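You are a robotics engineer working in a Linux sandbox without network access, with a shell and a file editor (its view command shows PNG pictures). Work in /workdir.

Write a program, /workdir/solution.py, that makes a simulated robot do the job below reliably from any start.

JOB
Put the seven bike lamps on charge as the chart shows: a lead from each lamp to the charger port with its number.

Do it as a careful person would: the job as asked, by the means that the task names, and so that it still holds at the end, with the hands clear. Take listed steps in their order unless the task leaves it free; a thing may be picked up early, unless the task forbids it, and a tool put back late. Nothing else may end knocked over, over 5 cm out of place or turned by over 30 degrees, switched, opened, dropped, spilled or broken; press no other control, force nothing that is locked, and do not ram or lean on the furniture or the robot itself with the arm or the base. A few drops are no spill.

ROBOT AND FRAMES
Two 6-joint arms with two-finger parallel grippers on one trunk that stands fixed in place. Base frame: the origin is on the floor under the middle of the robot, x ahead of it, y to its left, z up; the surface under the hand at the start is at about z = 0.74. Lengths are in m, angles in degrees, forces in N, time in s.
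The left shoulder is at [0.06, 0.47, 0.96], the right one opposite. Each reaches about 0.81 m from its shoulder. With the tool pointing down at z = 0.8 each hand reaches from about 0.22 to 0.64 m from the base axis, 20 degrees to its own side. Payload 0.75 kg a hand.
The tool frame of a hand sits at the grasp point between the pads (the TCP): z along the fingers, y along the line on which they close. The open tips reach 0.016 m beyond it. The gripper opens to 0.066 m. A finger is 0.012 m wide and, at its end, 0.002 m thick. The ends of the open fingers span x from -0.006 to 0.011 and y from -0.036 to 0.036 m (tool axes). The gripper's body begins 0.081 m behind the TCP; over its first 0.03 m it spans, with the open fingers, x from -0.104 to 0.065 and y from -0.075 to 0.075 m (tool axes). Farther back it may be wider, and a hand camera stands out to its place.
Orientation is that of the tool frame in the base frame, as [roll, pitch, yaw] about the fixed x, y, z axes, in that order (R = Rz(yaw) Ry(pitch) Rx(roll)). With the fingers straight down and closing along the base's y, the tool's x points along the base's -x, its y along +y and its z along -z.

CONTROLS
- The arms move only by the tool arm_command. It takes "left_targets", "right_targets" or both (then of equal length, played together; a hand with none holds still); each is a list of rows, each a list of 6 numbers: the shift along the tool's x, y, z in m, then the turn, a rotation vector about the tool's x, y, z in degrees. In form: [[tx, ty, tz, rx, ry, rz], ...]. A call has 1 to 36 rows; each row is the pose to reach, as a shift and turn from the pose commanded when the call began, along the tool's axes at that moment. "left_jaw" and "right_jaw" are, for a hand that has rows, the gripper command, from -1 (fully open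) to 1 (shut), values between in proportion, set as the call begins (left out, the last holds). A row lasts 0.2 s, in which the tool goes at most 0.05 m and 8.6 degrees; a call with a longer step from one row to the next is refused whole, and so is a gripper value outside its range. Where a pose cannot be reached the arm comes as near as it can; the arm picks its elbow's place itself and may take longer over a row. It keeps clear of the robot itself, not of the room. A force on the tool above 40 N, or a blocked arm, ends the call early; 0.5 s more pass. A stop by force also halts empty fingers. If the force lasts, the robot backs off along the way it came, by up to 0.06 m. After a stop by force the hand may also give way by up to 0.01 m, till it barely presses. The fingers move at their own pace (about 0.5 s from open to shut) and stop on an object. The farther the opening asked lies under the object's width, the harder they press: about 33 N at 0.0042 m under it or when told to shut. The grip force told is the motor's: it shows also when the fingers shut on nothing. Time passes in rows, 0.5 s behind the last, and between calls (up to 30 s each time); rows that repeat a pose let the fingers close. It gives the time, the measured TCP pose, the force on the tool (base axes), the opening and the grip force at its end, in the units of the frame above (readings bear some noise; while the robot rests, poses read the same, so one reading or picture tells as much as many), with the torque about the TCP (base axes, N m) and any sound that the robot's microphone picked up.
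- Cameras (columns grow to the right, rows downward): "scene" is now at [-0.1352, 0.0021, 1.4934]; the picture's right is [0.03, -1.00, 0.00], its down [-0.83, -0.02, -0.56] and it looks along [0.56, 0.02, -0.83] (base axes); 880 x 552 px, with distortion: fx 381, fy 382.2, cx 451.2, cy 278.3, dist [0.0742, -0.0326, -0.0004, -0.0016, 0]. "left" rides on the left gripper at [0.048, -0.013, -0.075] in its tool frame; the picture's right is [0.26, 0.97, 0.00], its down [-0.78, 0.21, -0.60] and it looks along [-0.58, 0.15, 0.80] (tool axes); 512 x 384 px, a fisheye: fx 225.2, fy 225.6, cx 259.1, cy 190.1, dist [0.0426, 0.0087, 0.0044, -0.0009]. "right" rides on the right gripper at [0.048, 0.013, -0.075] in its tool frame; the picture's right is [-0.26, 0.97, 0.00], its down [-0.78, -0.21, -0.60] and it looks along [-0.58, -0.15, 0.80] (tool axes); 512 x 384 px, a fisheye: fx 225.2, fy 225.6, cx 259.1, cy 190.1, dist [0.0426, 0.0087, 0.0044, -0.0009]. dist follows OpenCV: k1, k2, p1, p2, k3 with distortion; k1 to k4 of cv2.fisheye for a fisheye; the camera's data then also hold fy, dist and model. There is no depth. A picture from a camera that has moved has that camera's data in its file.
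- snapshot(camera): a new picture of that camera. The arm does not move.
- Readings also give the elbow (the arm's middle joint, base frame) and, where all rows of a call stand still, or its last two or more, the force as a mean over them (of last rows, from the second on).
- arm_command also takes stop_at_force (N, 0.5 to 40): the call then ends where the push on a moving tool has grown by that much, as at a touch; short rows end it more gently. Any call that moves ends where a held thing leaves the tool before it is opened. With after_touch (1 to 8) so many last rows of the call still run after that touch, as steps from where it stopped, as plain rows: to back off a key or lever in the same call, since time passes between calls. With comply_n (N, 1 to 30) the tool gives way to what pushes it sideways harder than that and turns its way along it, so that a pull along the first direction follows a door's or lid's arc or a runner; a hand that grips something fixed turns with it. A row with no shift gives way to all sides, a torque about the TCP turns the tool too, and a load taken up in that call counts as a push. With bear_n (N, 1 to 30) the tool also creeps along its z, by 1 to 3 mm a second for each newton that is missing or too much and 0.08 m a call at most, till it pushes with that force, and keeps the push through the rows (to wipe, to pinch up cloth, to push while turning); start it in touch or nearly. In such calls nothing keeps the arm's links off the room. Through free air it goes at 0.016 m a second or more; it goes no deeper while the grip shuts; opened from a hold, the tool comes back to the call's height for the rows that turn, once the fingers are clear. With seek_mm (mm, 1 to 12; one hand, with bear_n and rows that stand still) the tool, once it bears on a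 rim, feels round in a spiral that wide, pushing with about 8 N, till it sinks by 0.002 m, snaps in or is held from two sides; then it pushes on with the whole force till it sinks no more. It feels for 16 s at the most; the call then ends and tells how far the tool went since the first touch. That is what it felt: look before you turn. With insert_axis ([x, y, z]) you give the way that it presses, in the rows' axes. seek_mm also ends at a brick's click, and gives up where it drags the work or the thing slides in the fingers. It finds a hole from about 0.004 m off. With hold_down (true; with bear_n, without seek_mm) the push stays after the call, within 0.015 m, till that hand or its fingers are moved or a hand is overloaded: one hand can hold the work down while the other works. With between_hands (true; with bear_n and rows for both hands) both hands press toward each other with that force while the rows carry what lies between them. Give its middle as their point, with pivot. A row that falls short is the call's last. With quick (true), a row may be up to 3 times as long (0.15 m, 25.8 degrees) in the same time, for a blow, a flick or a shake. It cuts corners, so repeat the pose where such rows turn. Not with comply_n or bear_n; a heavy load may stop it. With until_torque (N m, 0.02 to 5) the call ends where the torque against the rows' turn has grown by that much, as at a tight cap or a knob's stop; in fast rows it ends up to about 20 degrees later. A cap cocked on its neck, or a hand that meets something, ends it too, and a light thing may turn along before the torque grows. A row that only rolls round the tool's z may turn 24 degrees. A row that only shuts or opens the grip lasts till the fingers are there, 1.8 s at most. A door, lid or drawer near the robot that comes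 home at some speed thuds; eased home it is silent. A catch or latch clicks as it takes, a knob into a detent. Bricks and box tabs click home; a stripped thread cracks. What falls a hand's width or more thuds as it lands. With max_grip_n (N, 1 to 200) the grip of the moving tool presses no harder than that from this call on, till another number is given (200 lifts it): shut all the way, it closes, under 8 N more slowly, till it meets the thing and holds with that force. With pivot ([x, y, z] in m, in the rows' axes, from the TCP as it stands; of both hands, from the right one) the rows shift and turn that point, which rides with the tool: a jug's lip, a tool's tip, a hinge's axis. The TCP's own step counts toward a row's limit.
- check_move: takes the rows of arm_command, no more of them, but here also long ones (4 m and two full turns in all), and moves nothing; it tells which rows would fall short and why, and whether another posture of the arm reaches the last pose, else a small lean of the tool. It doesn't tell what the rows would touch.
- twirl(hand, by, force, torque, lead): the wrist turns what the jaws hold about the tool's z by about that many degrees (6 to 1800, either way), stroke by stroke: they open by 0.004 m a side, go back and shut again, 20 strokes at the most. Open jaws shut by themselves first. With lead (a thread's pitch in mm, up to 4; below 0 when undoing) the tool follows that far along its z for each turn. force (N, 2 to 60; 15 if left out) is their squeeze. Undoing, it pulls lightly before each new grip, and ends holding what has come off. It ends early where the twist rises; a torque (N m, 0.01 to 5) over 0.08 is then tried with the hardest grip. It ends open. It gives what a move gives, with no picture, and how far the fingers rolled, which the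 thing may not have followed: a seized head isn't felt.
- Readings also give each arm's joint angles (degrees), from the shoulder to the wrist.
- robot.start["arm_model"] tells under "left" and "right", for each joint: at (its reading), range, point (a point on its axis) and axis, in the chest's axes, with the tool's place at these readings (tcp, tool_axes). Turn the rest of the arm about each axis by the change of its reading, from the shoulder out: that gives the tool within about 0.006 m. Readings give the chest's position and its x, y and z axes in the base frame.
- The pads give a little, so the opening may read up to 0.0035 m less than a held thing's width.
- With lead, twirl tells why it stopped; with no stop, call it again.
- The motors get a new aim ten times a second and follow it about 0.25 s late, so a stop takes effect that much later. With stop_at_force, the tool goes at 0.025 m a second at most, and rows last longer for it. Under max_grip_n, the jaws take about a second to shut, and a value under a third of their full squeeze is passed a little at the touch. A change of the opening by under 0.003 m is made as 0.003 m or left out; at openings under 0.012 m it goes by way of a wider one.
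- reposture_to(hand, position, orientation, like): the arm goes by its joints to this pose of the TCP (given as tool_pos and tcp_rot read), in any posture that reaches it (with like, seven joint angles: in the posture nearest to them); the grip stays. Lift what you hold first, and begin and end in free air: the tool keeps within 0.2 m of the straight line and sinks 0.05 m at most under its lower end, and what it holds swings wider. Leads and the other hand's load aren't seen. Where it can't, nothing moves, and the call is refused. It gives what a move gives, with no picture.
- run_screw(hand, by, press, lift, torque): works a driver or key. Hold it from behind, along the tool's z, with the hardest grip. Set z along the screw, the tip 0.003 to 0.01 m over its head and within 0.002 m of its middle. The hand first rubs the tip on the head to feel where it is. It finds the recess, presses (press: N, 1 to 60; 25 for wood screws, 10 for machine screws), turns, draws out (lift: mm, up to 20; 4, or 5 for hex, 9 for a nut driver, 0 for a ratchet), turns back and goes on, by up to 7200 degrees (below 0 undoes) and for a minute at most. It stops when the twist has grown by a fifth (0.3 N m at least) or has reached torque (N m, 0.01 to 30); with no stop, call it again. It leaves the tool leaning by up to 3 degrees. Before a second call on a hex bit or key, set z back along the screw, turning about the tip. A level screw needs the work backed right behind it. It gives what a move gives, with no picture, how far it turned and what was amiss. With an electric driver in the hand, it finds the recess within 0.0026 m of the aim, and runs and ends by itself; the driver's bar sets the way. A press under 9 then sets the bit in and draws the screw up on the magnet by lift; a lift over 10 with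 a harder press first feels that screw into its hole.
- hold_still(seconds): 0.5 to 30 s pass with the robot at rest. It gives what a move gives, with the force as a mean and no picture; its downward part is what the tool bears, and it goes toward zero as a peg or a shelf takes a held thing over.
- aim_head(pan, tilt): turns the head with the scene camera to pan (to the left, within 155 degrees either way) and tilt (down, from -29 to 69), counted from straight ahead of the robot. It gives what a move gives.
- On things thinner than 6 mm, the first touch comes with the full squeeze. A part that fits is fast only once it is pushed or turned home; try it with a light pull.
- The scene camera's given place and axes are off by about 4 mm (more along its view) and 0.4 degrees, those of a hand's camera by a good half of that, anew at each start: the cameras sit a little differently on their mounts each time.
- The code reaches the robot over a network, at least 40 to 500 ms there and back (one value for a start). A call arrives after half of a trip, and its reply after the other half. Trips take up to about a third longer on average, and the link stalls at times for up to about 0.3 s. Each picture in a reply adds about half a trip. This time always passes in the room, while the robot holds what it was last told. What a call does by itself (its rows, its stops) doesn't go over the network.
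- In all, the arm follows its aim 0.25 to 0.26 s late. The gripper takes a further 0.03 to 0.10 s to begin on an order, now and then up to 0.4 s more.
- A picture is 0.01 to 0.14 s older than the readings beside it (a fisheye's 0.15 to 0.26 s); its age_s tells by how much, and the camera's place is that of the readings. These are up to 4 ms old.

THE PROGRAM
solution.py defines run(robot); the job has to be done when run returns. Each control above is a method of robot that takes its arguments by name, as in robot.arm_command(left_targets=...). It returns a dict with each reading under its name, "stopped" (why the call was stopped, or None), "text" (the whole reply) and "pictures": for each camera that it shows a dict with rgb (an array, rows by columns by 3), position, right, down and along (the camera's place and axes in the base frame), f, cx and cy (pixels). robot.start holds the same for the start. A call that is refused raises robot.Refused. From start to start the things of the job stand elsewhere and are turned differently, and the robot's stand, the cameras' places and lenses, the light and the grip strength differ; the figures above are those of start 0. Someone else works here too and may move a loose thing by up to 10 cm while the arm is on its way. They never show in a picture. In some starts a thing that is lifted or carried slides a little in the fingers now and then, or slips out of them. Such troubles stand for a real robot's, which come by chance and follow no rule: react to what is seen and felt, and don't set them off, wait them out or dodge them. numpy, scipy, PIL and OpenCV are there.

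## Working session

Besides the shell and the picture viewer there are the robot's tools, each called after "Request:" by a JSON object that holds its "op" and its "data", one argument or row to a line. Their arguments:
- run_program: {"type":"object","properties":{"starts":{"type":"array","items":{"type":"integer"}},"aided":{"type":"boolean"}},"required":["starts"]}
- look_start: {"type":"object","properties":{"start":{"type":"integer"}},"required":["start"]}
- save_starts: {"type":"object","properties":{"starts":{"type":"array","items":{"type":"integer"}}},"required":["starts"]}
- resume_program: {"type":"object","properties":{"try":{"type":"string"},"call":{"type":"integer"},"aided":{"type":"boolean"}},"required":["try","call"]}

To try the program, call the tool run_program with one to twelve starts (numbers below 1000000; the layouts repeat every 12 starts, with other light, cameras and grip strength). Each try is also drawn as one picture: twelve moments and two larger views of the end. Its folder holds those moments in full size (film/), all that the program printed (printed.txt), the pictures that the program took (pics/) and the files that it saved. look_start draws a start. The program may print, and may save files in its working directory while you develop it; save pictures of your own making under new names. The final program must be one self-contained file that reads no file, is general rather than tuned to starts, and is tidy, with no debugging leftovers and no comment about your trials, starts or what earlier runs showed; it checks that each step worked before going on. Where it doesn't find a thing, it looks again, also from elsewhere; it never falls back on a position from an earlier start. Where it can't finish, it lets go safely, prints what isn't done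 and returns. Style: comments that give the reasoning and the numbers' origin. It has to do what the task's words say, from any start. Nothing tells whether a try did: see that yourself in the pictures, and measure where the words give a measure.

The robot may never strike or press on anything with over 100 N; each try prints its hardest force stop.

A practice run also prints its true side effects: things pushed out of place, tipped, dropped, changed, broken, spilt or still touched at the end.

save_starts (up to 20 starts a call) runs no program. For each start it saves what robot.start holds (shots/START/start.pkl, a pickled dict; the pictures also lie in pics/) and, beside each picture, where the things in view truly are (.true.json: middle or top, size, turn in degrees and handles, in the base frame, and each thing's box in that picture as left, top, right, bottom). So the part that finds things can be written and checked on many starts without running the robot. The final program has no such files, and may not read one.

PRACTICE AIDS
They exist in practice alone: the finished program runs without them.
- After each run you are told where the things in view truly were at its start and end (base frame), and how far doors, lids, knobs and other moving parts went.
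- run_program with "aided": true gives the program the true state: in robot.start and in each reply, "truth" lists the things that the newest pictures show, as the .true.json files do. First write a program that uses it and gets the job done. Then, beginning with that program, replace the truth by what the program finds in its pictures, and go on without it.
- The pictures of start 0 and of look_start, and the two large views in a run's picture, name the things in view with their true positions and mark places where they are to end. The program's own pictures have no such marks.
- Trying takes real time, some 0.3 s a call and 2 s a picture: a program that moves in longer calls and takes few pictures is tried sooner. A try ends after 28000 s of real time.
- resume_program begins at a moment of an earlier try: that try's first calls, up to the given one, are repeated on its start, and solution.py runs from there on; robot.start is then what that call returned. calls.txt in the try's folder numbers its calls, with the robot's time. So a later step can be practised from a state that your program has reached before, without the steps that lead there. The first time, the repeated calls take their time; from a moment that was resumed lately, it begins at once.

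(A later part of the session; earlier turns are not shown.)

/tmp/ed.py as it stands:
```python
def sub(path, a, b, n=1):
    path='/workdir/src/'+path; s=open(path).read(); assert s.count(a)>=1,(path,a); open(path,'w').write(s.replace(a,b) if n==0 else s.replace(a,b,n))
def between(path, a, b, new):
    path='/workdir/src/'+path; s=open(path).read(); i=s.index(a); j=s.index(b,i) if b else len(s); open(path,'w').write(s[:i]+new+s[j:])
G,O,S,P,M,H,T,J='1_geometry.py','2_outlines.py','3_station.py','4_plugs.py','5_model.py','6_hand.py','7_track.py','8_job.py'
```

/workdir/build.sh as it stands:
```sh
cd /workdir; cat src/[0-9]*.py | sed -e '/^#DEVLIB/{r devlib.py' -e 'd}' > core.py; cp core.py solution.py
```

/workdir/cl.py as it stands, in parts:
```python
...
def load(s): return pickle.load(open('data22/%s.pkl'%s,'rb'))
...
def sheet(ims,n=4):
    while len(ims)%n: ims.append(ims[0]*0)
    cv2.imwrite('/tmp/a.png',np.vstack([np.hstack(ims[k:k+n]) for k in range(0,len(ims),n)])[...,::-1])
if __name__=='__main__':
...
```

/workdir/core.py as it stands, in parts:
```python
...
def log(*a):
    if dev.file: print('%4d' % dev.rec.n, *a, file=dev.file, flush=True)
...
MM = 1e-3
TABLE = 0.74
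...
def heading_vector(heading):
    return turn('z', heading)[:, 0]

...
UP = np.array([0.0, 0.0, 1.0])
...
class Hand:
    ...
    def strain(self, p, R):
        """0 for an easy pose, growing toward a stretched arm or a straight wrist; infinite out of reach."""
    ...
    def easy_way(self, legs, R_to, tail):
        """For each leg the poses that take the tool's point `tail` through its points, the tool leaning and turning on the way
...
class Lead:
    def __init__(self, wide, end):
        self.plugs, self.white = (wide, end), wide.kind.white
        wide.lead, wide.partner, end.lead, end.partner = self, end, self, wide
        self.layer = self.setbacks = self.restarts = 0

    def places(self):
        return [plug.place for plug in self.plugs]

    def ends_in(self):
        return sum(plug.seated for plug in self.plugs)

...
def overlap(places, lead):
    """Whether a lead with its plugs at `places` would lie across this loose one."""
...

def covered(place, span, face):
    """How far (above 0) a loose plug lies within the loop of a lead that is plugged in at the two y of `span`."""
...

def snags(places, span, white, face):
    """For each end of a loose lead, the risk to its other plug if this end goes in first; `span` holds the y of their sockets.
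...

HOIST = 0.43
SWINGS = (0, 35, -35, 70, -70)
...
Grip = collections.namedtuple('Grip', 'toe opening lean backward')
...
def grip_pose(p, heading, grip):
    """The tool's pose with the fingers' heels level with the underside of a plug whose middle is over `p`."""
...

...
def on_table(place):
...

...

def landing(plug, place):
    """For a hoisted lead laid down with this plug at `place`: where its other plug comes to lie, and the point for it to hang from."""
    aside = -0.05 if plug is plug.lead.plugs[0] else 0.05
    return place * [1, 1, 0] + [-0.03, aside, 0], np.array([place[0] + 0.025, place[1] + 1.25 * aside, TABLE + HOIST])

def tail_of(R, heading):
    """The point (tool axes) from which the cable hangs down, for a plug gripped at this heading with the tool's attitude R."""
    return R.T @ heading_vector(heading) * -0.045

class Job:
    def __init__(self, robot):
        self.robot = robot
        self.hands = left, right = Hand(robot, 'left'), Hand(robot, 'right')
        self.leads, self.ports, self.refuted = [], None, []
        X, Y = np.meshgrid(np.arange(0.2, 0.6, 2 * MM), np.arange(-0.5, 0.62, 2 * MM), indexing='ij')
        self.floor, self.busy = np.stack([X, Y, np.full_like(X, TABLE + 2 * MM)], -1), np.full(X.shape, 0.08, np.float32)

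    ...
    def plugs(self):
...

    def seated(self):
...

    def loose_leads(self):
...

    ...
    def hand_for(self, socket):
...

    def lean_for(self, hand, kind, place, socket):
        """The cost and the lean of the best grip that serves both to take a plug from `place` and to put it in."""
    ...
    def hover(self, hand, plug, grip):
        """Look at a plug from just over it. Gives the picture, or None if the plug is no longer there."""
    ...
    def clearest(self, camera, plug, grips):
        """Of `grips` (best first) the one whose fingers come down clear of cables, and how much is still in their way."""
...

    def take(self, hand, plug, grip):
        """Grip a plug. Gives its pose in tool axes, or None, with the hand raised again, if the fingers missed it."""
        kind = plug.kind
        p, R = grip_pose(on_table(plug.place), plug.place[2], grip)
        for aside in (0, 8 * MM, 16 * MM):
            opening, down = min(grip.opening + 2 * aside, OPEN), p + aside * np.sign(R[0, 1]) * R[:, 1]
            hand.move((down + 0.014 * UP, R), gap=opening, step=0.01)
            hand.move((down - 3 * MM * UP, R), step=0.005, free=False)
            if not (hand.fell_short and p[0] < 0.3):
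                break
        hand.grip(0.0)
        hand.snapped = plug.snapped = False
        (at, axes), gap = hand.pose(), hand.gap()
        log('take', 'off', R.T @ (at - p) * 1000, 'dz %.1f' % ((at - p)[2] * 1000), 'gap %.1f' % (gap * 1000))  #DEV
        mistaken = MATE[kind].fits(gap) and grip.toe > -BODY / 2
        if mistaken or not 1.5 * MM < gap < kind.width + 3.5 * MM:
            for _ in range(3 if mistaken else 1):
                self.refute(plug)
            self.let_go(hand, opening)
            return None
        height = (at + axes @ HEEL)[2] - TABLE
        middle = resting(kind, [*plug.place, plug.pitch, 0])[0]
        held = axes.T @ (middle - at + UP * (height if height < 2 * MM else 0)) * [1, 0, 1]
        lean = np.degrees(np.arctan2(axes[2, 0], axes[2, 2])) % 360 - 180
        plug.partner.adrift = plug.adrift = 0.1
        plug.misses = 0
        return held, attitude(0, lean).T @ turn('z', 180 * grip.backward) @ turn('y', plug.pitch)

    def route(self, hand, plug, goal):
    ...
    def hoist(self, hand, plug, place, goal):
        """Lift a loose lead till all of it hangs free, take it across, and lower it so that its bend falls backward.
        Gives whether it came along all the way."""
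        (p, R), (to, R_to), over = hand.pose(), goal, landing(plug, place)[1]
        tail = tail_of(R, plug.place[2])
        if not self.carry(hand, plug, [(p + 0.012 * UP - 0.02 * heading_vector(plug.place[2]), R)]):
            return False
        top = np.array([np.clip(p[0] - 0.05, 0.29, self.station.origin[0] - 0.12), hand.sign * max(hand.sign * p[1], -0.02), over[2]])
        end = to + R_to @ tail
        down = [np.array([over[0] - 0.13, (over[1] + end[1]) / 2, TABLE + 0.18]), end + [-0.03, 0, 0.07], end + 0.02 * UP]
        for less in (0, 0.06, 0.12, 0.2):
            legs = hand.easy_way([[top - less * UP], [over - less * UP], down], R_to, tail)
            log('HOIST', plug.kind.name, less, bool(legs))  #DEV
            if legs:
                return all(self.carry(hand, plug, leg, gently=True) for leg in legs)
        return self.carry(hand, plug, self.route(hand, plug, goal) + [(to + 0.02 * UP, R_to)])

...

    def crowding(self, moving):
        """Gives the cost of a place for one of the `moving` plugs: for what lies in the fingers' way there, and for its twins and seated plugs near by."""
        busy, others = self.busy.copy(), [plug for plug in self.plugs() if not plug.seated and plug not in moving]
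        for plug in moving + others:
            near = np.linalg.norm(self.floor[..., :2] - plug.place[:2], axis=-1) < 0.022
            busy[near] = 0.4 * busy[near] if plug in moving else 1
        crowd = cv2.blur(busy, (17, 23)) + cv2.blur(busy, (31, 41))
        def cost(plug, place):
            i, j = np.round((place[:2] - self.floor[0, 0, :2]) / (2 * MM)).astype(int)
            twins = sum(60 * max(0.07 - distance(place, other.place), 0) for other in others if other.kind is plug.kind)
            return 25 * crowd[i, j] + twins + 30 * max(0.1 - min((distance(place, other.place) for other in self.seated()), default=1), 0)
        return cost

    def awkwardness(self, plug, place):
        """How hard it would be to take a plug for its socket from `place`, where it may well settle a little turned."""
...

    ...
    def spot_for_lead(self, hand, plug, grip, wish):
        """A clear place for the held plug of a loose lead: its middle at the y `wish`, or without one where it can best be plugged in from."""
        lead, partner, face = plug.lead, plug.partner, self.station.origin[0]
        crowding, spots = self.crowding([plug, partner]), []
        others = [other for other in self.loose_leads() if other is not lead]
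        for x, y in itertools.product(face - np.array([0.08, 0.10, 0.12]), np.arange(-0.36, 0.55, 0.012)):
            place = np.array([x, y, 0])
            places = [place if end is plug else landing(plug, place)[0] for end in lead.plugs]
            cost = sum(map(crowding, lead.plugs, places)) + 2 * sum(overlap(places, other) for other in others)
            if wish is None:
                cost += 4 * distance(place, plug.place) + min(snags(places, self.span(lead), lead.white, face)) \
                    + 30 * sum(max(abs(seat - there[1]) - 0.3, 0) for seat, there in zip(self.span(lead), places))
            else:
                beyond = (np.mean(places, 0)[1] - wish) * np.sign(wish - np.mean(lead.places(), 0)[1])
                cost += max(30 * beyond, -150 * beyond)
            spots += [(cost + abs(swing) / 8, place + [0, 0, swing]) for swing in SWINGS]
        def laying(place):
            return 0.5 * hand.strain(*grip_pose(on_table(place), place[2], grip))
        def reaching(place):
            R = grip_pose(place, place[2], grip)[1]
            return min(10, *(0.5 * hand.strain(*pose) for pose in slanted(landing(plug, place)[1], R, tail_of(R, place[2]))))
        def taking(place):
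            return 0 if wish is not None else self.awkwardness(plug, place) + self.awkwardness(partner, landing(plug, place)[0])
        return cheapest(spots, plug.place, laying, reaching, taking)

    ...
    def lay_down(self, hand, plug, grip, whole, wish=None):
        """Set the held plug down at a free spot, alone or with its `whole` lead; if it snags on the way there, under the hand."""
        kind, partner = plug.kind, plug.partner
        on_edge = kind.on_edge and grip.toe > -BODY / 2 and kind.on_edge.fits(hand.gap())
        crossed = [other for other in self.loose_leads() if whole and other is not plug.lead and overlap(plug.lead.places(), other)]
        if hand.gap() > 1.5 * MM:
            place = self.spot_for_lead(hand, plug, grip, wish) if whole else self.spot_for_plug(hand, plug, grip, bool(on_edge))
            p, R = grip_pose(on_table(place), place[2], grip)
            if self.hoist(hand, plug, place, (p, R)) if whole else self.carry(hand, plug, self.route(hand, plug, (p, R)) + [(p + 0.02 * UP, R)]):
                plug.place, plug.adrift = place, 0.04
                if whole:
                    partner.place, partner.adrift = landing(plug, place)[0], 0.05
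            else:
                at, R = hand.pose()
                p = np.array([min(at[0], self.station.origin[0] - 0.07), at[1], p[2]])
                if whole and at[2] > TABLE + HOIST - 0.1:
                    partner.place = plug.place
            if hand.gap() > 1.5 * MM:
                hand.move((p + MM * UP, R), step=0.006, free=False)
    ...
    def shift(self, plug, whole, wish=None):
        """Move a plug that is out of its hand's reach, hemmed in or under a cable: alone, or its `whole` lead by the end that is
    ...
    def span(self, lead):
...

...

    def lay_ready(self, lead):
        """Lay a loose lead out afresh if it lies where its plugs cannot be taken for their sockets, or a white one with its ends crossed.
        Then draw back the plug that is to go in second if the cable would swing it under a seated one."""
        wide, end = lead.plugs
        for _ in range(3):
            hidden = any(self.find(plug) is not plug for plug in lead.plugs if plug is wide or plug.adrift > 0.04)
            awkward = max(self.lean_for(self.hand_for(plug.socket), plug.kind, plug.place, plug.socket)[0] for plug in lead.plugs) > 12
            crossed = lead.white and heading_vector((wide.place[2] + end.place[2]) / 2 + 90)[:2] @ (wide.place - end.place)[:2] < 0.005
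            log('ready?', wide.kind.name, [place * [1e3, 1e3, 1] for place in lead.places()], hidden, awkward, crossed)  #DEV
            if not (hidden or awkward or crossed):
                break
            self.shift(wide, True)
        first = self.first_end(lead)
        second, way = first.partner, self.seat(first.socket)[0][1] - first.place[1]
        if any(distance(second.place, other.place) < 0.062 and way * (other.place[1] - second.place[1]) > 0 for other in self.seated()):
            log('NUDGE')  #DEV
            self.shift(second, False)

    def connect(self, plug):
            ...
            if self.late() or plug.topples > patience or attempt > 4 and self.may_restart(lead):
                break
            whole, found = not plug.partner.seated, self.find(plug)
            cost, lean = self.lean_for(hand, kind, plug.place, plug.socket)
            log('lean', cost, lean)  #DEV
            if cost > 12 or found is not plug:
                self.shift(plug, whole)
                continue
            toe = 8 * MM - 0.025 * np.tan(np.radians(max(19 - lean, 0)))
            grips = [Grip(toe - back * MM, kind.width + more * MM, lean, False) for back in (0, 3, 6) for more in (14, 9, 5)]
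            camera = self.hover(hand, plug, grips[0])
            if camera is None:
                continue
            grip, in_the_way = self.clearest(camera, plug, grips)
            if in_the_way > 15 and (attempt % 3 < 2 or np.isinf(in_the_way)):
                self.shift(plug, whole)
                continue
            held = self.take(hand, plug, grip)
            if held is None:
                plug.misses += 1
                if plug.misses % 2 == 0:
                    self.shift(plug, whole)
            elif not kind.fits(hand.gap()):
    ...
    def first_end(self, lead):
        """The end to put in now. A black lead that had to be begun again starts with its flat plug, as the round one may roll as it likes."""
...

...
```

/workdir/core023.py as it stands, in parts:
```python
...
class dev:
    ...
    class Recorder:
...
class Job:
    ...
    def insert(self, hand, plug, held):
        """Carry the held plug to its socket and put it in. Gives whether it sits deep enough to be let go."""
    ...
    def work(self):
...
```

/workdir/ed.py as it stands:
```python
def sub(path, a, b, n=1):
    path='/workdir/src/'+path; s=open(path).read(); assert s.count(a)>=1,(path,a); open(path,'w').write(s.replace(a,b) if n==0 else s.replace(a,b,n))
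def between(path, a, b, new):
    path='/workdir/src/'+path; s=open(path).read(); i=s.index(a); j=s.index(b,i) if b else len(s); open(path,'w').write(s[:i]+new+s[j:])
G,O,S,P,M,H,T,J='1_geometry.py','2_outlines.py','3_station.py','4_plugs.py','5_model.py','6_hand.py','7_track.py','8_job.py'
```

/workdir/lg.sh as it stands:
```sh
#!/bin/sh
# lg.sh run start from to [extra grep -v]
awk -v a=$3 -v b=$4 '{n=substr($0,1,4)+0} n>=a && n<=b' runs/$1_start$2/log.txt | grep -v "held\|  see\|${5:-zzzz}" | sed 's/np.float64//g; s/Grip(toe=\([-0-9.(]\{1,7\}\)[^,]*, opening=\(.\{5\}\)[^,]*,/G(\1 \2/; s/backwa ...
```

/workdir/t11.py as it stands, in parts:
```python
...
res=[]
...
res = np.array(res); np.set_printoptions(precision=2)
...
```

```bash
cd /workdir && mkdir -p data23 && cat > dump23.py <<'E'
import sys,os,pickle,copy,importlib.util,numpy as np
sys.path.insert(0,'/workdir'); import dev as D
import core023 as m
m.dev.begin=lambda r:r
orig=m.Job.spot_for_lead
for s in sys.argv[1:]:
    R=D.Recorder(None,replay='/workdir/runs/023_start'+s,save=False); out=[]
    def sp(self,hand,plug,grip,wish):
        r=orig(self,hand,plug,grip,wish)
        j=copy.copy(self); j.robot=j.numbers=None; hs=[]
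        for h in self.hands:
            g=copy.copy(h); g.robot=None; g.reply={k:v for k,v in h.reply.items() if k!='pictures'}; hs.append(g)
        j.hands=tuple(hs)
        out.append(pickle.dumps(dict(n=R.n,job=j,hand=self.hands.index(hand),plug=plug,grip=grip,wish=wish,best=r)))
        return r
    m.Job.spot_for_lead=sp
    job=m.Job(R)
    try: job.work()
    except BaseException as e: print(s,type(e),e)
    pickle.dump(out,open('/workdir/data23/%s.pkl'%s,'wb')); print(s,len(out),R.n,flush=True); del R
E
(OMP_NUM_THREADS=1 timeout 560 python dump23.py 114 120 115 116 122 > /tmp/d1.txt 2>&1 & OMP_NUM_THREADS=1 timeout 560 python dump23.py 121 125 118 124 123 > /tmp/d2.txt 2>&1; wait); cat /tmp/d1.txt /tmp/d2.txt
```

```text
Setback: a small flat plug does not lie flat
Setback: a small flat plug does not lie flat
114 <class 'KeyError'> 'right'
114 11 688
120 5 478
115 4 464
116 4 466
Setback: a round plug is hemmed in
122 5 532
REPLAY MISMATCH 112 snapshot arm_command
121 <class 'dev.Stop'> 
121 1 111
125 8 610
118 3 444
REPLAY MISMATCH 222 snapshot arm_command
124 <class 'dev.Stop'> 
124 3 221
Setback: a round plug is hemmed in
123 5 545
```

```bash
cd /workdir && cat > /tmp/e.py <<'E'
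from ed import *
sub(J,"HOIST = 0.43","HOIST = 0.47")
between(J,"def landing(plug, place):","def tail_of",'''def landing(plug, place):
    """For a hoisted lead laid down with this plug at `place`: where its other plug comes to lie, and the point for it to hang from."""
    side = -1 if plug is plug.lead.plugs[0] else 1
    return place * [1, 1, 0] + [-0.005, side * plug.lead.spread, 0], np.array([place[0] + 0.025, place[1] + side * 0.06, TABLE + HOIST])

''')
sub(T,"self.layer = self.setbacks = self.restarts = 0","self.layer = self.setbacks = self.restarts = 0\n        self.spread = 0.055")
sub(J,"self.leads, self.ports, self.refuted = [], None, []","self.leads, self.ports, self.refuted, self.beneath = [], None, [], {}")
sub(J,"        plug.misses = 0\n        return held,","        plug.misses = 0\n        self.beneath = {lead: busy for lead, busy in self.beneath.items() if lead is plug.lead}\n        return held,")
sub(J,"""        for less in (0, 0.06, 0.12, 0.2):
            legs = hand.easy_way([[top - less * UP], [over - less * UP], down], R_to, tail)
            log('HOIST', plug.kind.name, less, bool(legs))  #DEV
            if legs:
                return all(self.carry(hand, plug, leg, gently=True) for leg in legs)
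""","""        for less in (0, 0.02, 0.05, 0.1, 0.16, 0.24):
            legs = hand.easy_way([[top - less * UP], [over - less * UP], [over - max(less, 0.04) * UP] + down], R_to, tail)
            log('HOIST', plug.kind.name, less, bool(legs))  #DEV
            if legs:
                up, across, down = legs
                return all(self.carry(hand, plug, leg, gently=True) for leg in (up, across, across[-1:], down))
""")
sub(J,"""        busy, others = self.busy.copy(), [plug for plug in self.plugs() if not plug.seated and plug not in moving]
""","""        busy, others = self.without(moving[0].lead), [plug for plug in self.plugs() if not plug.seated and plug not in moving]
""")
sub(J,"    def crowding(self, moving):",'''    def without(self, lead):
        """The map of what lies on the table, less this lead if the table was seen before the lead was laid there."""
        return np.minimum(self.busy, self.beneath.get(lead, 1))

    def crowding(self, moving):''')
sub(J,"""            cost = sum(map(crowding, lead.plugs, places)) + 2 * sum(overlap(places, other) for other in others)
""","""            cost = sum(map(crowding, lead.plugs, places)) + 2 * sum(overlap(places, other) for other in others)
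            cost += sum(5 * np.clip(max((covered(there, span, face) for span in loops), default=0) / 0.03 - 1, 0, 1) for there in places)
""")
sub(J,"""        others = [other for other in self.loose_leads() if other is not lead]
        for x, y""","""        others = [other for other in self.loose_leads() if other is not lead]
        loops = [self.span(other) for other in self.leads if other.ends_in() == 2]
        for x, y""")
sub(J,"""            p, R = grip_pose(on_table(place), place[2], grip)
            if self.hoist(""","""            p, R = grip_pose(on_table(place), place[2], grip)
            if whole:
                self.beneath = {plug.lead: self.without(plug.lead)}
            if self.hoist(""")
E
python /tmp/e.py && sh build.sh && cat > ev23.py <<'E'
import sys,pickle,io,numpy as np,core as m,time
class U(pickle.Unpickler):
    def find_class(s,mod,name): return super().find_class('core' if mod=='core023' else mod,name)
K={k.name:k for k in (m.BLACK_WIDE,m.WHITE_WIDE,m.SMALL,m.ROUND)}
def states(s):
    for b in pickle.load(open('data23/%s.pkl'%s,'rb')):
        d=U(io.BytesIO(b)).load(); j=d['job']
        for l in j.leads:
            l.spread=0.055
            for p in l.plugs: p.kind=K[p.kind.name]
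        j.beneath={}
        yield d
if __name__=='__main__':
  for s in sys.argv[1:]:
    prev=None
    for d in states(s):
        j,plug=d['job'],d['plug']; h=j.hands[d['hand']]; i=j.leads.index(plug.lead); ns=len(j.seated())
        if prev and prev[0]==i and prev[2]==ns: j.beneath={plug.lead:prev[1]}
        prev=(i,j.without(plug.lead),ns); out=[]
        for sp in (0.055,0.08):
            plug.lead.spread=sp; out.append(j.spot_for_lead(h,plug,d['grip'],d['wish'])*[1e3,1e3,1])
        place=out[0]/[1e3,1e3,1]; p,R=m.grip_pose(m.on_table(place),place[2],d['grip']); res=[]
        def carry(hand,plug,poses,gently=False): res.append(max(hand.strain(*x) for x in poses)); return True
        j.carry=carry; L=[]; m.log=lambda *a: L.append(a)
        j.hoist(h,plug,place,(p,R))
        print(s,d['n'],plug.kind.name,h.side,'wish',d['wish'] and round(d['wish'],2),'old',d['best']*[1e3,1e3,1],'new',*out,'less',[a[2] for a in L if a[0]=='HOIST'][-1],np.array(res),flush=True)
E
python ev23.py 114 115 116 118 120 122 123 125
```

```text
114 47 white wide left wish 0.51 old [438.8 540.    0. ] new [438.8 540.    0. ] [438.8 540.    0. ] less 0 [0.  0.  0.  0.  0.1]
114 204 black wide right wish None old [398.8  36.    0. ] new [398.8  48.    0. ] [398.8  72.   35. ] less 0 [0.  0.  0.5 0.5 1.7]
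114 329 white wide right wish None old [398.8 -12.    0. ] new [ 438.8 -204.     0. ] [ 438.8 -192.     0. ] less 0 [0.  0.  0.2 0.2 0. ]
114 394 white wide left wish None old [398.8   0.    0. ] new [398.8  12.    0. ] [398.8  12.    0. ] less 0 [0.1 0.  3.7 3.7 0.6]
114 461 white wide right wish None old [ 438.8 -204.     0. ] new [398.8   0.    0. ] [398.8  12.    0. ] less 0 [0.  0.1 0.  0.  0. ]
114 478 white wide right wish None old [398.8 -12.    0. ] new [398.8   0.    0. ] [398.8  12.    0. ] less 0 [0. 0. 0. 0. 0.]Traceback (most recent call last):
  File "/workdir/ev23.py", line 21, in <module>
    plug.lead.spread=sp; out.append(j.spot_for_lead(h,plug,d['grip'],d['wish'])*[1e3,1e3,1])
                                    ~~~~~~~~~~~~~~~^^^^^^^^^^^^^^^^^^^^^^^^^^^^
  File "/workdir/core.py", line 1286, in spot_for_lead
    cost = sum(map(crowding, lead.plugs, places)) + 2 * sum(overlap(places, other) for other in others)
           ~~~^^^^^^^^^^^^^^^^^^^^^^^^^^^^^^^^^^^
  File "/workdir/core.py", line 1259, in cost
    return 25 * crowd[i, j] + twins + 30 * max(0.1 - min((distance(place, other.place) for other in self.seated()), default=1), 0)
                ~~~~~^^^^^^
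IndexError: index 560 is out of bounds for axis 1 with size 560
```

```bash
cd /workdir && cat > /tmp/e.py <<'E'
from ed import *
sub(J,"i, j = np.round((place[:2] - self.floor[0, 0, :2]) / (2 * MM)).astype(int)","i, j = np.round((place[:2] - self.floor[0, 0, :2]) / (2 * MM)).astype(int).clip(0, np.array(crowd.shape) - 1)")
E
python /tmp/e.py && sh build.sh && python ev23.py 114 115 116 118 120 122 123 125 | cut -c1-200; ./lg.sh 023 114 280 345 'see|clear|sitting|DRIVE|PROBE|SEEK|HEARD|pull|again|lean' | cut -c1-150
```

```text
114 47 white wide left wish 0.51 old [438.8 540.    0. ] new [438.8 540.    0. ] [438.8 540.    0. ] less 0 [0.  0.  0.  0.  0.1]
114 204 black wide right wish None old [398.8  36.    0. ] new [398.8  48.    0. ] [398.8  72.   35. ] less 0 [0.  0.  0.5 0.5 1.7]
114 329 white wide right wish None old [398.8 -12.    0. ] new [ 438.8 -204.     0. ] [ 438.8 -192.     0. ] less 0 [0.  0.  0.2 0.2 0. ]
114 394 white wide left wish None old [398.8   0.    0. ] new [398.8  12.    0. ] [398.8  12.    0. ] less 0 [0.1 0.  3.7 3.7 0.6]
114 461 white wide right wish None old [ 438.8 -204.     0. ] new [398.8   0.    0. ] [398.8  12.    0. ] less 0 [0.  0.1 0.  0.  0. ]
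114 478 white wide right wish None old [398.8 -12.    0. ] new [398.8   0.    0. ] [398.8  12.    0. ] less 0 [0. 0. 0. 0. 0.]
114 502 small flat right wish None old [418.8 -36.    0. ] new [398.8 -72.    0. ] [398.8 -72.    0. ] less 0 [0. 0. 0. 0. 0.]
114 517 white wide right wish None old [ 438.8 -132.     0. ] new [398.8 -24.    0. ] [398.8   0.    0. ] less 0 [1.  0.1 0.  0.  0. ]
114 546 white wide right wish None old [398.8 -12.    0. ] new [398.8 -24.    0. ] [398.8   0.    0. ] less 0 [0.  0.1 0.1 0.1 0.1]
114 575 white wide right wish None old [418.8 -12.    0. ] new [398.8 -24.    0. ] [398.8   0.    0. ] less 0 [0. 0. 0. 0. 0.]
114 639 white wide right wish None old [398.8 -24.    0. ] new [398.8 -24.    0. ] [398.8   0.    0. ] less 0 [0.  0.6 0.  0.  0. ]
115 37 white wide left wish 0.5 old [432.4 528.    0. ] new [432.4 540.    0. ] [432.4 540.    0. ] less 0 [0.  0.  0.  0.  0.6]
115 54 black wide left wish 0.05 old [412.4  60.    0. ] new [412.4  60.    0. ] [392.4  60.    0. ] less 0 [0. 0. 0. 0. 0.]
115 222 black wide right wish None old [392.4  24.    0. ] new [392.4  36.    0. ] [392.4  60.   35. ] less 0 [0.  0.  0.1 0.1 0.7]
115 387 white wide left wish None old [392.4  12.    0. ] new [392.4  12.    0. ] [392.4  12.    0. ] less 0 [1.2 0.  2.1 2.1 0.2]
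116 37 white wide left wish 0.51 old [438. 540.   0.] new [438. 540.   0.] [438. 540.   0.] less 0 [0.  0.1 0.  0.  0.1]
116 54 black wide left wish 0.37 old [398. 420.  35.] new [398. 432.  35.] [418. 396.  35.] less 0 [0.8 0.  0.  0.  1. ]
116 211 black wide right wish None old [398.  36.   0.] new [398.  36.   0.] [398.  60.  35.] less 0 [0.  0.  0.5 0.5 1.4]
116 379 white wide left wish None old [398.   0.   0.] new [398.  12.   0.] [398.  12.   0.] less 0 [0.5 0.  2.7 2.7 0.4]
118 49 white wide left wish 0.51 old [439.8 540.    0. ] new [439.8 540.    0. ] [439.8 540.    0. ] less 0 [0.  0.  0.  0.  0.1]
118 202 black wide right wish None old [399.8  72.   35. ] new [399.8  48.    0. ] [399.8  72.   35. ] less 0 [0.  0.  0.2 0.2 2.7]
118 365 white wide left wish None old [399.8  12.    0. ] new [399.8  12.    0. ] [399.8  12.    0. ] less 0 [0.6 0.  3.7 3.7 0.6]
120 37 white wide left wish 0.51 old [434.1 540.    0. ] new [434.1 540.    0. ] [434.1 540.    0. ] less 0 [0. 0. 0. 0. 0.]
120 107 black wide left wish 0.31 old [394.1 372.    0. ] new [434.1 348.    0. ] [434.1 360.    0. ] less 0 [0.  0.  0.1 0.1 0.1]
120 218 black wide right wish None old [394.1  36.    0. ] new [394.1  48.    0. ] [394.1  72.   35. ] less 0 [0.5 0.  0.3 0.3 1.5]
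120 386 white wide left wish None old [394.1  12.    0. ] new [394.1  24.    0. ] [394.1  12.    0. ] less 0 [0.3 0.  1.7 1.7 0.1]
120 401 white wide left wish None old [394.1   0.    0. ] new [394.1  24.    0. ] [394.1  48.   35. ] less 0 [0.  0.  0.2 0.2 0.1]
122 47 white wide left wish 0.5 old [440.3 528.    0. ] new [440.3 528.    0. ] [440.3 540.    0. ] less 0 [0.  0.  0.  0.  0.2]
122 221 black wide right wish None old [400.3  24.    0. ] new [400.3  36.    0. ] [400.3  60.   35. ] less 0 [0.4 0.  0.2 0.2 1.3]
122 277 black wide left wish None old [400.3  60.    0. ] new [400.3  48.    0. ] [400.3  60.    0. ] less 0 [0.2 0.1 0.1 0.1 0. ]
122 340 white wide right wish -0.23 old [ 440.3 -216.     0. ] new [ 440.3 -216.     0. ] [ 440.3 -204.     0. ] less 0 [0. 0. 0. 0. 0.]
122 456 white wide left wish None old [400.3   0.    0. ] new [400.3  12.    0. ] [400.3  12.    0. ] less 0 [0.7 0.  2.7 2.7 0.4]
123 37 small flat left wish 0.49 old [450.6 468.    0. ] new [450.6 468.    0. ] [450.6 456.    0. ] less 0 [0.  0.  0.  0.  0.8]
123 60 black wide left wish 0.36 old [450.6 408.    0. ] new [450.6 408.    0. ] [450.6 420.    0. ] less 0 [0.  0.  0.  0.  0.6]
123 231 black wide right wish None old [410.6  24.    0. ] new [410.6  36.    0. ] [410.6  60.   35. ] less 0 [0.3 0.  0.6 0.6 2.2]
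123 281 black wide left wish None old [410.6  60.    0. ] new [410.6  36.    0. ] [410.6  60.    0. ] less 0 [0.1 0.  0.2 0.2 0. ]
123 449 white wide left wish None old [410.6   0.    0. ] new [410.6   0.    0. ] [410.6   0.    0. ] less 0 [2.2 0.  3.7 3.7 0.6]
125 37 white wide left wish 0.51 old [436.9 540.    0. ] new [436.9 540.    0. ] [436.9 540.    0. ] less 0 [0.  0.4 0.  0.  0. ]
125 53 white wide right wish -0.04 old [436.9 -36.    0. ] new [436.9 -36.    0. ] [436.9 -24.    0. ] less 0 [0.8 0.1 0.  0.  0. ]
125 80 black wide right wish -0.01 old [396.9  36.    0. ] new [ 416.9 -108.     0. ] [ 416.9 -108.     0. ] less 0 [0.  0.3 0.  0.  0. ]
125 242 round right wish None old [416.9  12.    0. ] new [396.9   0.    0. ] [396.9 -48.  -35. ] less 0 [0.  0.  1.5 1.5 0.1]
125 310 white wide right wish -0.04 old [436.9 -48.    0. ] new [416.9 -24.    0. ] [416.9 -12.    0. ] less 0 [0. 0. 0. 0. 0.]
125 329 black wide right wish None old [396.9  36.    0. ] new [396.9  48.    0. ] [396.9  72.   35. ] less 0 [0.  0.  0.3 0.3 1.5]
125 413 white wide right wish None old [436.9 -96.    0. ] new [436.9 -96.    0. ] [436.9 -96.    0. ] less 0 [0. 0. 0. 0. 0.]
125 534 white wide left wish None old [396.9  12.    0. ] new [396.9  24.    0. ] [396.9  24.    0. ] less 0 [0.7 0.  2.9 2.9 0.4]
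 286   PROBE no [-1.6 -0.5  0.5] 3.7s
 287   DRIVE 11 no [-3.8  0.3  0.4] [-14.3, -2.2, -4.2] up -0.6
 288   DRIVE 14 no [-5.2  0.5  0.4] [-14.3, -0.3, -4.3] up -0.8
 289    HEARD snap
 289   DRIVE 17 snap [-8.7  0.5  0.3] [-18.6, -0.5, -4.1] up -1.1
 293   sitting white wide 5 match 0.96 [ 0.1 -0.4  0.  -0.8  1.5]
 295 plan [('w', -0.05, 6), ('w', -0.22, 7), ('w', 0.54, 5)]
 295 == connect small flat socket 11 attempt 0 t 495.7 real 2269
 297 view 0.439 -0.112 we(491,-94,-8)0.87 st(491,-94,-9)0.94 we(491,-94,-8)0.87
 297    moved small flat [ 439.3 -112.1   47.3] [491.1 -93.8  -8.7] 0.94
 297 lean 0.0 16
 299 hover right small flat G((0.0066 0.027 lean=16, False) match 0.96 [ 0.8  0.1 -0.7] at [491.9 -93.7  -9.4] [0. 0.] [4, 17]
 299    clear [0. 0. 0. 0. 0. 0. 0. 0. 0.] G((0.0066 0.027 lean=16, False)
 302 take off [ 1.4  2.4 -0.6] dz 0.2 gap 11.8
 311   PROBE no [-1.6 -1.2  0.3] 3.7s
 312    HEARD snap
 312   DRIVE 11 snap [-6.8 -0.4 -0. ] [-12.1, -0.6, -0.5] up -0.1
 316   sitting small flat 11 match 0.94 [ 0.6  0.   0.  -1.   0.4]
 318 plan [('w', -0.22, 7), ('w', 0.54, 5)]
 320 view 0.366 -0.223 we(371,-194,-17)0.92 st(375,-195,-19)0.67 st(371,-193,-18)0.90
 320    moved white wide [ 366.  -223.1  -27.9] [ 370.8 -193.5  -17.4] 0.92
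 320 ready? white wide [array([ 370.8, -193.5,  -17.4]), array([ 349.2, -262.4,  -41.3])] False False False
 320 == connect white wide socket 6 attempt 0 t 529.0 real 2413
 322 view 0.371 -0.194 we(372,-193,-18)0.93 st(354,-209,0)0.93 st(372,-193,-19)0.84
 322    moved small flat [ 349.2 -262.4  -41.3] [ 353.9 -208.9    0.2] 0.93
 322 lean 0.0 16
 324 hover right white wide G((0.0066 0.032 lean=16, False) match 0.97 [-0.5 -0.7 -0.4] at [ 371.4 -193.2  -18.9] [0. 0.] [12, 13]
 324    clear [54.9 40.1 27.2 54.  44.6 34.3 42.7 40.7 36.2] G((0.0066 0.023 lean=16, False)
 324 -- shift ['white wide', 'small flat'] None t 533.8
 326 hover right white wide G(0.005 0.027 lean=18, False) match 0.97 [ 0.4 -0.4  0.4] at [ 371.8 -193.5  -18.4] [0. 0.] [12, 13]
 326    clear [54.5 43.  32.  49.8 33.7 21.3 42.  42.  38.7 37.7 22.4 11.3 33.3 24.3 14.7 28.2  7.7  0.2 41.4 41.4 41.4] G((-0.024 0.023 lean=18, Fals
 329 take off [-2.2  1.9  0.7] dz 0.0 gap 4.4
 329 spot 1.0 [398.8 -12.    0. ]
 330 HOIST white wide 0 True
 337 == connect white wide socket 6 attempt 1 t 562.7 real 2603
 339 view 0.399 -0.012 we(399,-16,-2)0.89 st(398,-16,-2)0.67 st(434,-100,-2)0.83 st(399,-16,-2)0.67
 339    moved small flat [368.8 -62.    0. ] [433.8 -99.7  -2.3] 0.83
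 339 lean 0.0 16
 341 hover right white wide G((0.0066 0.032 lean=16, False) match 0.95 [-0.9 -0.1 -0.9] at [398.  -15.9  -2.7] [0. 0.] [4, 18, 19, 20]
 341    clear [0. 0. 0. 0. 0. 0. 0. 0. 0.] G((0.0066 0.032 lean=16, False)
 344 take off [-0.9  1.6  0.1] dz 0.2 gap 17.0
```

```bash
cd /workdir && cat > ev23b.py <<'E'
from ev23 import *
import cv2
s=sys.argv[1]; want=[int(a) for a in sys.argv[2:]]; prev=None; ims=[]
for d in states(s):
    j,plug=d['job'],d['plug']; h=j.hands[d['hand']]; i=j.leads.index(plug.lead); ns=len(j.seated()); lead=plug.lead
    if prev and prev[0]==i and prev[2]==ns: j.beneath={plug.lead:prev[1]}
    prev=(i,j.without(plug.lead),ns)
    if d['n'] not in want: continue
    cr=j.crowding([plug,plug.partner]); face=j.station.origin[0]; print(d['n'],plug.kind.name,h.side)
    ims.append(np.hstack([j.busy[::-1,::-1][:,200:],j.without(lead)[::-1,::-1][:,200:]]))
    for y in np.arange(-0.084,0.075,0.012):
        place=np.array([face-0.12,y,0]); places=[place if e is plug else m.landing(plug,place)[0] for e in lead.plugs]
        print('%4.0f'%(y*1e3),'crowd',np.array(list(map(cr,lead.plugs,places))),'snags',np.array(m.snags(places,j.span(lead),lead.white,face)),'awk',np.array([j.awkwardness(e,p) for e,p in zip(lead.plugs,places)]),'lay %.1f'%(0.5*h.strain(*m.grip_pose(m.on_table(place),0,d['grip']))), 'far %.1f'%(30*sum(max(abs(a-b[1])-0.3,0) for a,b in zip(j.span(lead),places))))
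cv2.imwrite('/tmp/a.png',cv2.resize(np.vstack(ims).clip(0,1)*255,None,fx=2,fy=2).astype(np.uint8))
E
python ev23b.py 114 394 517
```

```text
394 white wide left
 -84 crowd [15.1 15. ] snags [0. 0.] awk [3.2 0. ] lay inf far 0.0
 -72 crowd [ 5.9 23.3] snags [0. 0.] awk [3.1 0. ] lay inf far 0.0
 -60 crowd [ 1.4 27.7] snags [0. 0.] awk [3.1 0. ] lay inf far 0.0
 -48 crowd [ 0.  26.7] snags [0. 0.] awk [3. 0.] lay inf far 0.0
 -36 crowd [ 0.  18.8] snags [0. 0.] awk [3. 0.] lay inf far 0.0
 -24 crowd [ 0.  13.2] snags [0. 0.] awk [3. 0.] lay 1.2 far 0.0
 -12 crowd [0.  4.1] snags [0.5 0.3] awk [3.1 0. ] lay 0.5 far 0.0
  -0 crowd [0.  0.1] snags [0.9 0.5] awk [3.3 0. ] lay 0.2 far 0.0
  12 crowd [0. 0.] snags [1.4 0.8] awk [4. 0.] lay 0.0 far 0.0
  24 crowd [0.5 0. ] snags [1.8 1. ] awk [24.  0.] lay 0.0 far 0.0
  36 crowd [1.3 0. ] snags [2.2 1.2] awk [24.  0.] lay 0.0 far 0.0
  48 crowd [2.6 0. ] snags [22.7  1.5] awk [24.   0.1] lay 0.0 far 0.0
  60 crowd [6.2 0. ] snags [22.9  1.7] awk [24.1  0.5] lay 0.0 far 0.0
  72 crowd [10.4  0. ] snags [22.5  2. ] awk [24.3  1.3] lay 0.0 far 0.1
517 white wide right
 -84 crowd [1.  6.1] snags [0. 0.] awk [3.2 0. ] lay 0.0 far 0.0
 -72 crowd [0.5 9.5] snags [0. 0.] awk [3.1 0. ] lay 0.0 far 0.0
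 -60 crowd [0.3 9. ] snags [0. 0.] awk [3.1 0. ] lay 0.0 far 0.0
 -48 crowd [0.  5.1] snags [0. 0.] awk [3. 0.] lay 0.0 far 0.0
 -36 crowd [0.  1.5] snags [0. 0.] awk [3. 0.] lay 0.0 far 0.0
 -24 crowd [0.  0.4] snags [0. 0.] awk [3. 0.] lay 0.0 far 0.0
 -12 crowd [0.  0.4] snags [0.5 0.3] awk [3.1 0. ] lay 0.0 far 0.0
  -0 crowd [0. 0.] snags [0.9 0.5] awk [3.3 0. ] lay 0.0 far 0.0
  12 crowd [0. 0.] snags [1.4 0.8] awk [4. 0.] lay 0.0 far 0.0
  24 crowd [0.2 0. ] snags [1.8 1. ] awk [24.  0.] lay 0.0 far 0.0
  36 crowd [0.5 0. ] snags [2.2 1.2] awk [24.  0.] lay 0.2 far 0.0
  48 crowd [0.6 0. ] snags [22.7  1.5] awk [24.   0.1] lay 0.6 far 0.0
  60 crowd [1.5 0. ] snags [22.9  1.7] awk [24.1  0.5] lay 2.0 far 0.0
  72 crowd [2.3 0. ] snags [22.5  2. ] awk [24.3  1.3] lay inf far 0.1
```

View /tmp/a.png

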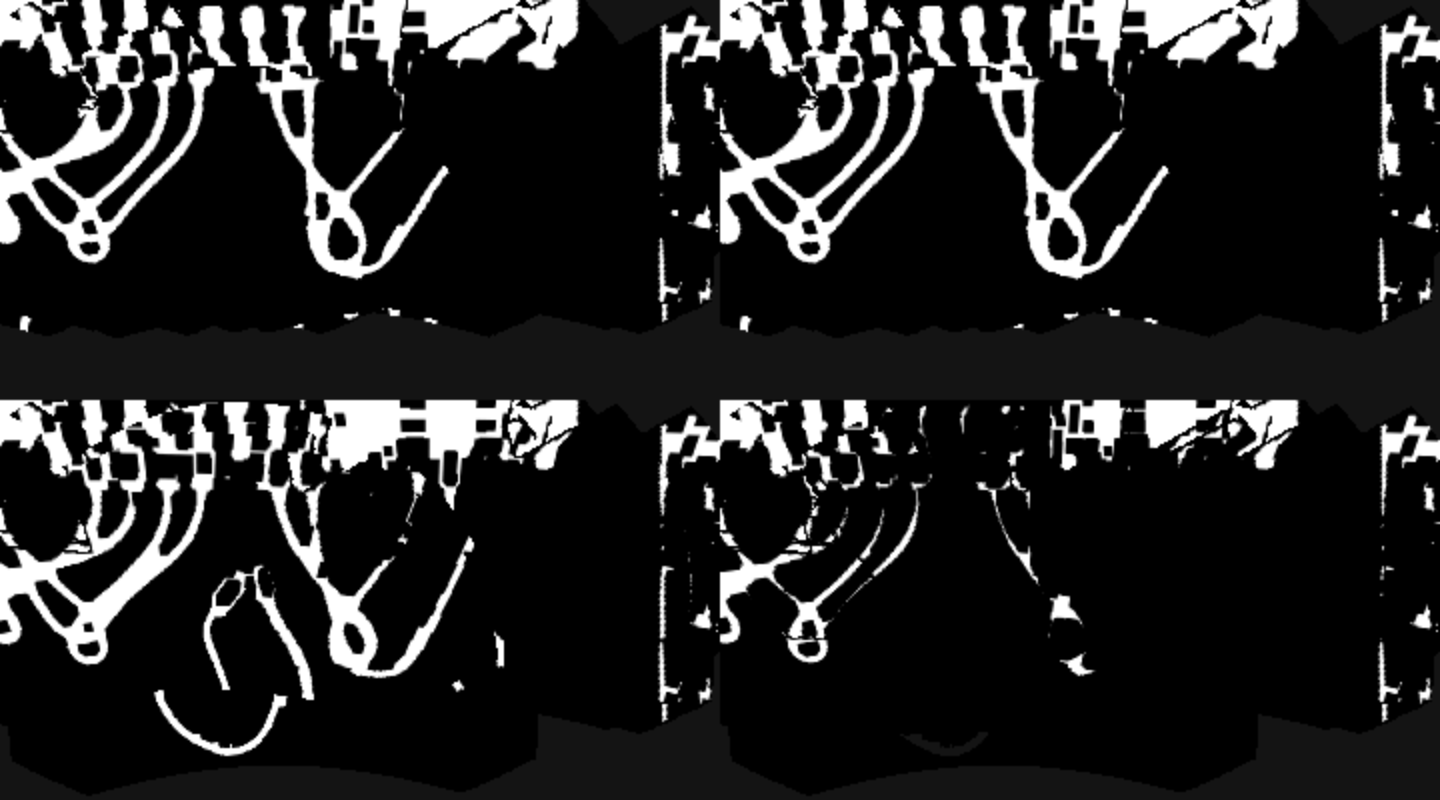

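```bash
cd /workdir && cat > /tmp/e.py <<'E'
from ed import *
sub(J,"[-0.005, side * plug.lead.spread, 0], np.array([place[0] + 0.025, place[1] + side * 0.06, TABLE + HOIST])","[-0.005, side * SPREAD, 0], np.array([place[0] + 0.025, place[1] + side * plug.lead.aside, TABLE + HOIST])")
sub(J,"HOIST = 0.47","HOIST = 0.47\nSPREAD = 0.055")
sub(T,"self.spread = 0.055","self.aside = 0.06")
sub(J,"        return np.minimum(self.busy, self.beneath.get(lead, 1))","        return np.minimum(self.busy, cv2.dilate(self.beneath.get(lead, self.busy), np.ones((21, 21))))")
between(J,"            toe = 8 * MM - 0.025","            if in_the_way > 15 and",'''            grip, in_the_way = self.inspect(hand, plug, lean)
            if grip is None:
                continue
''')
sub(J,"    def take(self, hand, plug, grip):",'''    def inspect(self, hand, plug, lean):
        """From just over a plug, the clearest grip by which to plug it in and how much is in its way; no grip if the plug is not there."""
        toe = 8 * MM - 0.025 * np.tan(np.radians(max(19 - lean, 0)))
        grips = [Grip(toe - back * MM, plug.kind.width + more * MM, lean, False) for back in (0, 3, 6) for more in (14, 9, 5)]
        camera = self.hover(hand, plug, grips[0])
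        return (None, np.inf) if camera is None else self.clearest(camera, plug, grips)

    def take(self, hand, plug, grip):''')
between(J,"            crossed = lead.white and heading_vector","        first = self.first_end(lead)",'''            spread = heading_vector((wide.place[2] + end.place[2]) / 2 + 90)[:2] @ (wide.place - end.place)[:2]
            crossed = lead.white and spread < 0.005
            log('ready?', wide.kind.name, [place * [1e3, 1e3, 1] for place in lead.places()], hidden, awkward, crossed)  #DEV
            if not (hidden or awkward or crossed or lead in self.beneath and self.hemmed_in(self.first_end(lead).partner)):
                break
            if lead in self.beneath and not hidden:
                lead.aside = np.clip(lead.aside + 0.6 * (SPREAD - spread), 0.04, 0.075)
            self.shift(wide, True)
''')
sub(J,"    def lay_ready(self, lead):",'''    def hemmed_in(self, plug):
        hand = self.hand_for(plug.socket)
        return self.inspect(hand, plug, self.lean_for(hand, plug.kind, plug.place, plug.socket)[1])[1] > 15

    def lay_ready(self, lead):''')
E
python /tmp/e.py && sh build.sh && sed -i 's/l.spread=0.055/l.aside=0.06/; s/for sp in (0.055,0.08)/for sp in (0.06,)/; s/plug.lead.spread=sp; //' ev23.py && python ev23.py 114 120 122 125| cut -c1-200; python ev23b.py 114 517
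```

```text
114 47 white wide left wish 0.51 old [438.8 540.    0. ] new [438.8 540.    0. ] less 0 [0.  0.  0.  0.  0.1]
114 204 black wide right wish None old [398.8  36.    0. ] new [398.8  48.    0. ] less 0 [0.  0.  0.5 0.5 1.7]
114 329 white wide right wish None old [398.8 -12.    0. ] new [ 438.8 -204.     0. ] less 0 [0.  0.  0.2 0.2 0. ]
114 394 white wide left wish None old [398.8   0.    0. ] new [398.8  12.    0. ] less 0 [0.1 0.  3.7 3.7 0.6]
114 461 white wide right wish None old [ 438.8 -204.     0. ] new [398.8   0.    0. ] less 0 [0.  0.1 0.  0.  0. ]
114 478 white wide right wish None old [398.8 -12.    0. ] new [398.8   0.    0. ] less 0 [0. 0. 0. 0. 0.]
114 502 small flat right wish None old [418.8 -36.    0. ] new [398.8 -48.    0. ] less 0 [0.  0.  0.7 0.7 0. ]
114 517 white wide right wish None old [ 438.8 -132.     0. ] new [398.8   0.    0. ] less 0 [1.  0.1 0.  0.  0. ]
114 546 white wide right wish None old [398.8 -12.    0. ] new [398.8   0.    0. ] less 0 [0. 0. 0. 0. 0.]
114 575 white wide right wish None old [418.8 -12.    0. ] new [398.8   0.    0. ] less 0 [0.  0.  0.  0.  0.1]
114 639 white wide right wish None old [398.8 -24.    0. ] new [398.8   0.    0. ] less 0 [0.  0.6 0.  0.  0.1]
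120 37 white wide left wish 0.51 old [434.1 540.    0. ] new [434.1 540.    0. ] less 0 [0. 0. 0. 0. 0.]
120 107 black wide left wish 0.31 old [394.1 372.    0. ] new [434.1 348.    0. ] less 0 [0.  0.  0.1 0.1 0.1]
120 218 black wide right wish None old [394.1  36.    0. ] new [394.1  48.    0. ] less 0 [0.5 0.  0.3 0.3 1.5]
120 386 white wide left wish None old [394.1  12.    0. ] new [394.1  24.    0. ] less 0 [0.3 0.  1.7 1.7 0.1]
120 401 white wide left wish None old [394.1   0.    0. ] new [394.1  12.    0. ] less 0 [0.  0.  0.6 0.6 0.1]
122 47 white wide left wish 0.5 old [440.3 528.    0. ] new [440.3 528.    0. ] less 0 [0.  0.  0.  0.  0.2]
122 221 black wide right wish None old [400.3  24.    0. ] new [400.3  36.    0. ] less 0 [0.4 0.  0.2 0.2 1.3]
122 277 black wide left wish None old [400.3  60.    0. ] new [400.3  48.    0. ] less 0 [0.2 0.1 0.1 0.1 0. ]
122 340 white wide right wish -0.23 old [ 440.3 -216.     0. ] new [ 440.3 -216.     0. ] less 0 [0. 0. 0. 0. 0.]
122 456 white wide left wish None old [400.3   0.    0. ] new [400.3  12.    0. ] less 0 [0.7 0.  2.7 2.7 0.4]
125 37 white wide left wish 0.51 old [436.9 540.    0. ] new [436.9 540.    0. ] less 0 [0.  0.4 0.  0.  0. ]
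125 53 white wide right wish -0.04 old [436.9 -36.    0. ] new [436.9 -36.    0. ] less 0 [0.8 0.1 0.  0.  0. ]
125 80 black wide right wish -0.01 old [396.9  36.    0. ] new [ 416.9 -108.     0. ] less 0 [0.  0.3 0.  0.  0. ]
125 242 round right wish None old [416.9  12.    0. ] new [396.9   0.    0. ] less 0 [0.  0.  1.5 1.5 0.1]
125 310 white wide right wish -0.04 old [436.9 -48.    0. ] new [416.9 -24.    0. ] less 0 [0. 0. 0. 0. 0.]
125 329 black wide right wish None old [396.9  36.    0. ] new [396.9  48.    0. ] less 0 [0.  0.  0.3 0.3 1.5]
125 413 white wide right wish None old [436.9 -96.    0. ] new [436.9 -96.    0. ] less 0 [0. 0. 0. 0. 0.]
125 534 white wide left wish None old [396.9  12.    0. ] new [396.9  24.    0. ] less 0 [0.7 0.  2.9 2.9 0.4]
517 white wide right
 -84 crowd [ 3.7 22.3] snags [0. 0.] awk [3.2 0. ] lay 0.0 far 0.0
 -72 crowd [ 1.3 27.9] snags [0. 0.] awk [3.1 0. ] lay 0.0 far 0.0
 -60 crowd [ 0.3 23.6] snags [0. 0.] awk [3.1 0. ] lay 0.0 far 0.0
 -48 crowd [ 0.  15.9] snags [0. 0.] awk [3. 0.] lay 0.0 far 0.0
 -36 crowd [0.  6.9] snags [0. 0.] awk [3. 0.] lay 0.0 far 0.0
 -24 crowd [0.  1.9] snags [0. 0.] awk [3. 0.] lay 0.0 far 0.0
 -12 crowd [0.  0.7] snags [0.5 0.3] awk [3.1 0. ] lay 0.0 far 0.0
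  -0 crowd [0. 0.] snags [0.9 0.5] awk [3.3 0. ] lay 0.0 far 0.0
  12 crowd [0. 0.] snags [1.4 0.8] awk [4. 0.] lay 0.0 far 0.0
  24 crowd [0.3 0. ] snags [1.8 1. ] awk [24.  0.] lay 0.0 far 0.0
  36 crowd [1.2 0. ] snags [2.2 1.2] awk [24.  0.] lay 0.2 far 0.0
  48 crowd [2.6 0. ] snags [22.7  1.5] awk [24.   0.1] lay 0.6 far 0.0
  60 crowd [5.5 0. ] snags [22.9  1.7] awk [24.1  0.5] lay 2.0 far 0.0
  72 crowd [10.4  0. ] snags [22.5  2. ] awk [24.3  1.3] lay inf far 0.1
```

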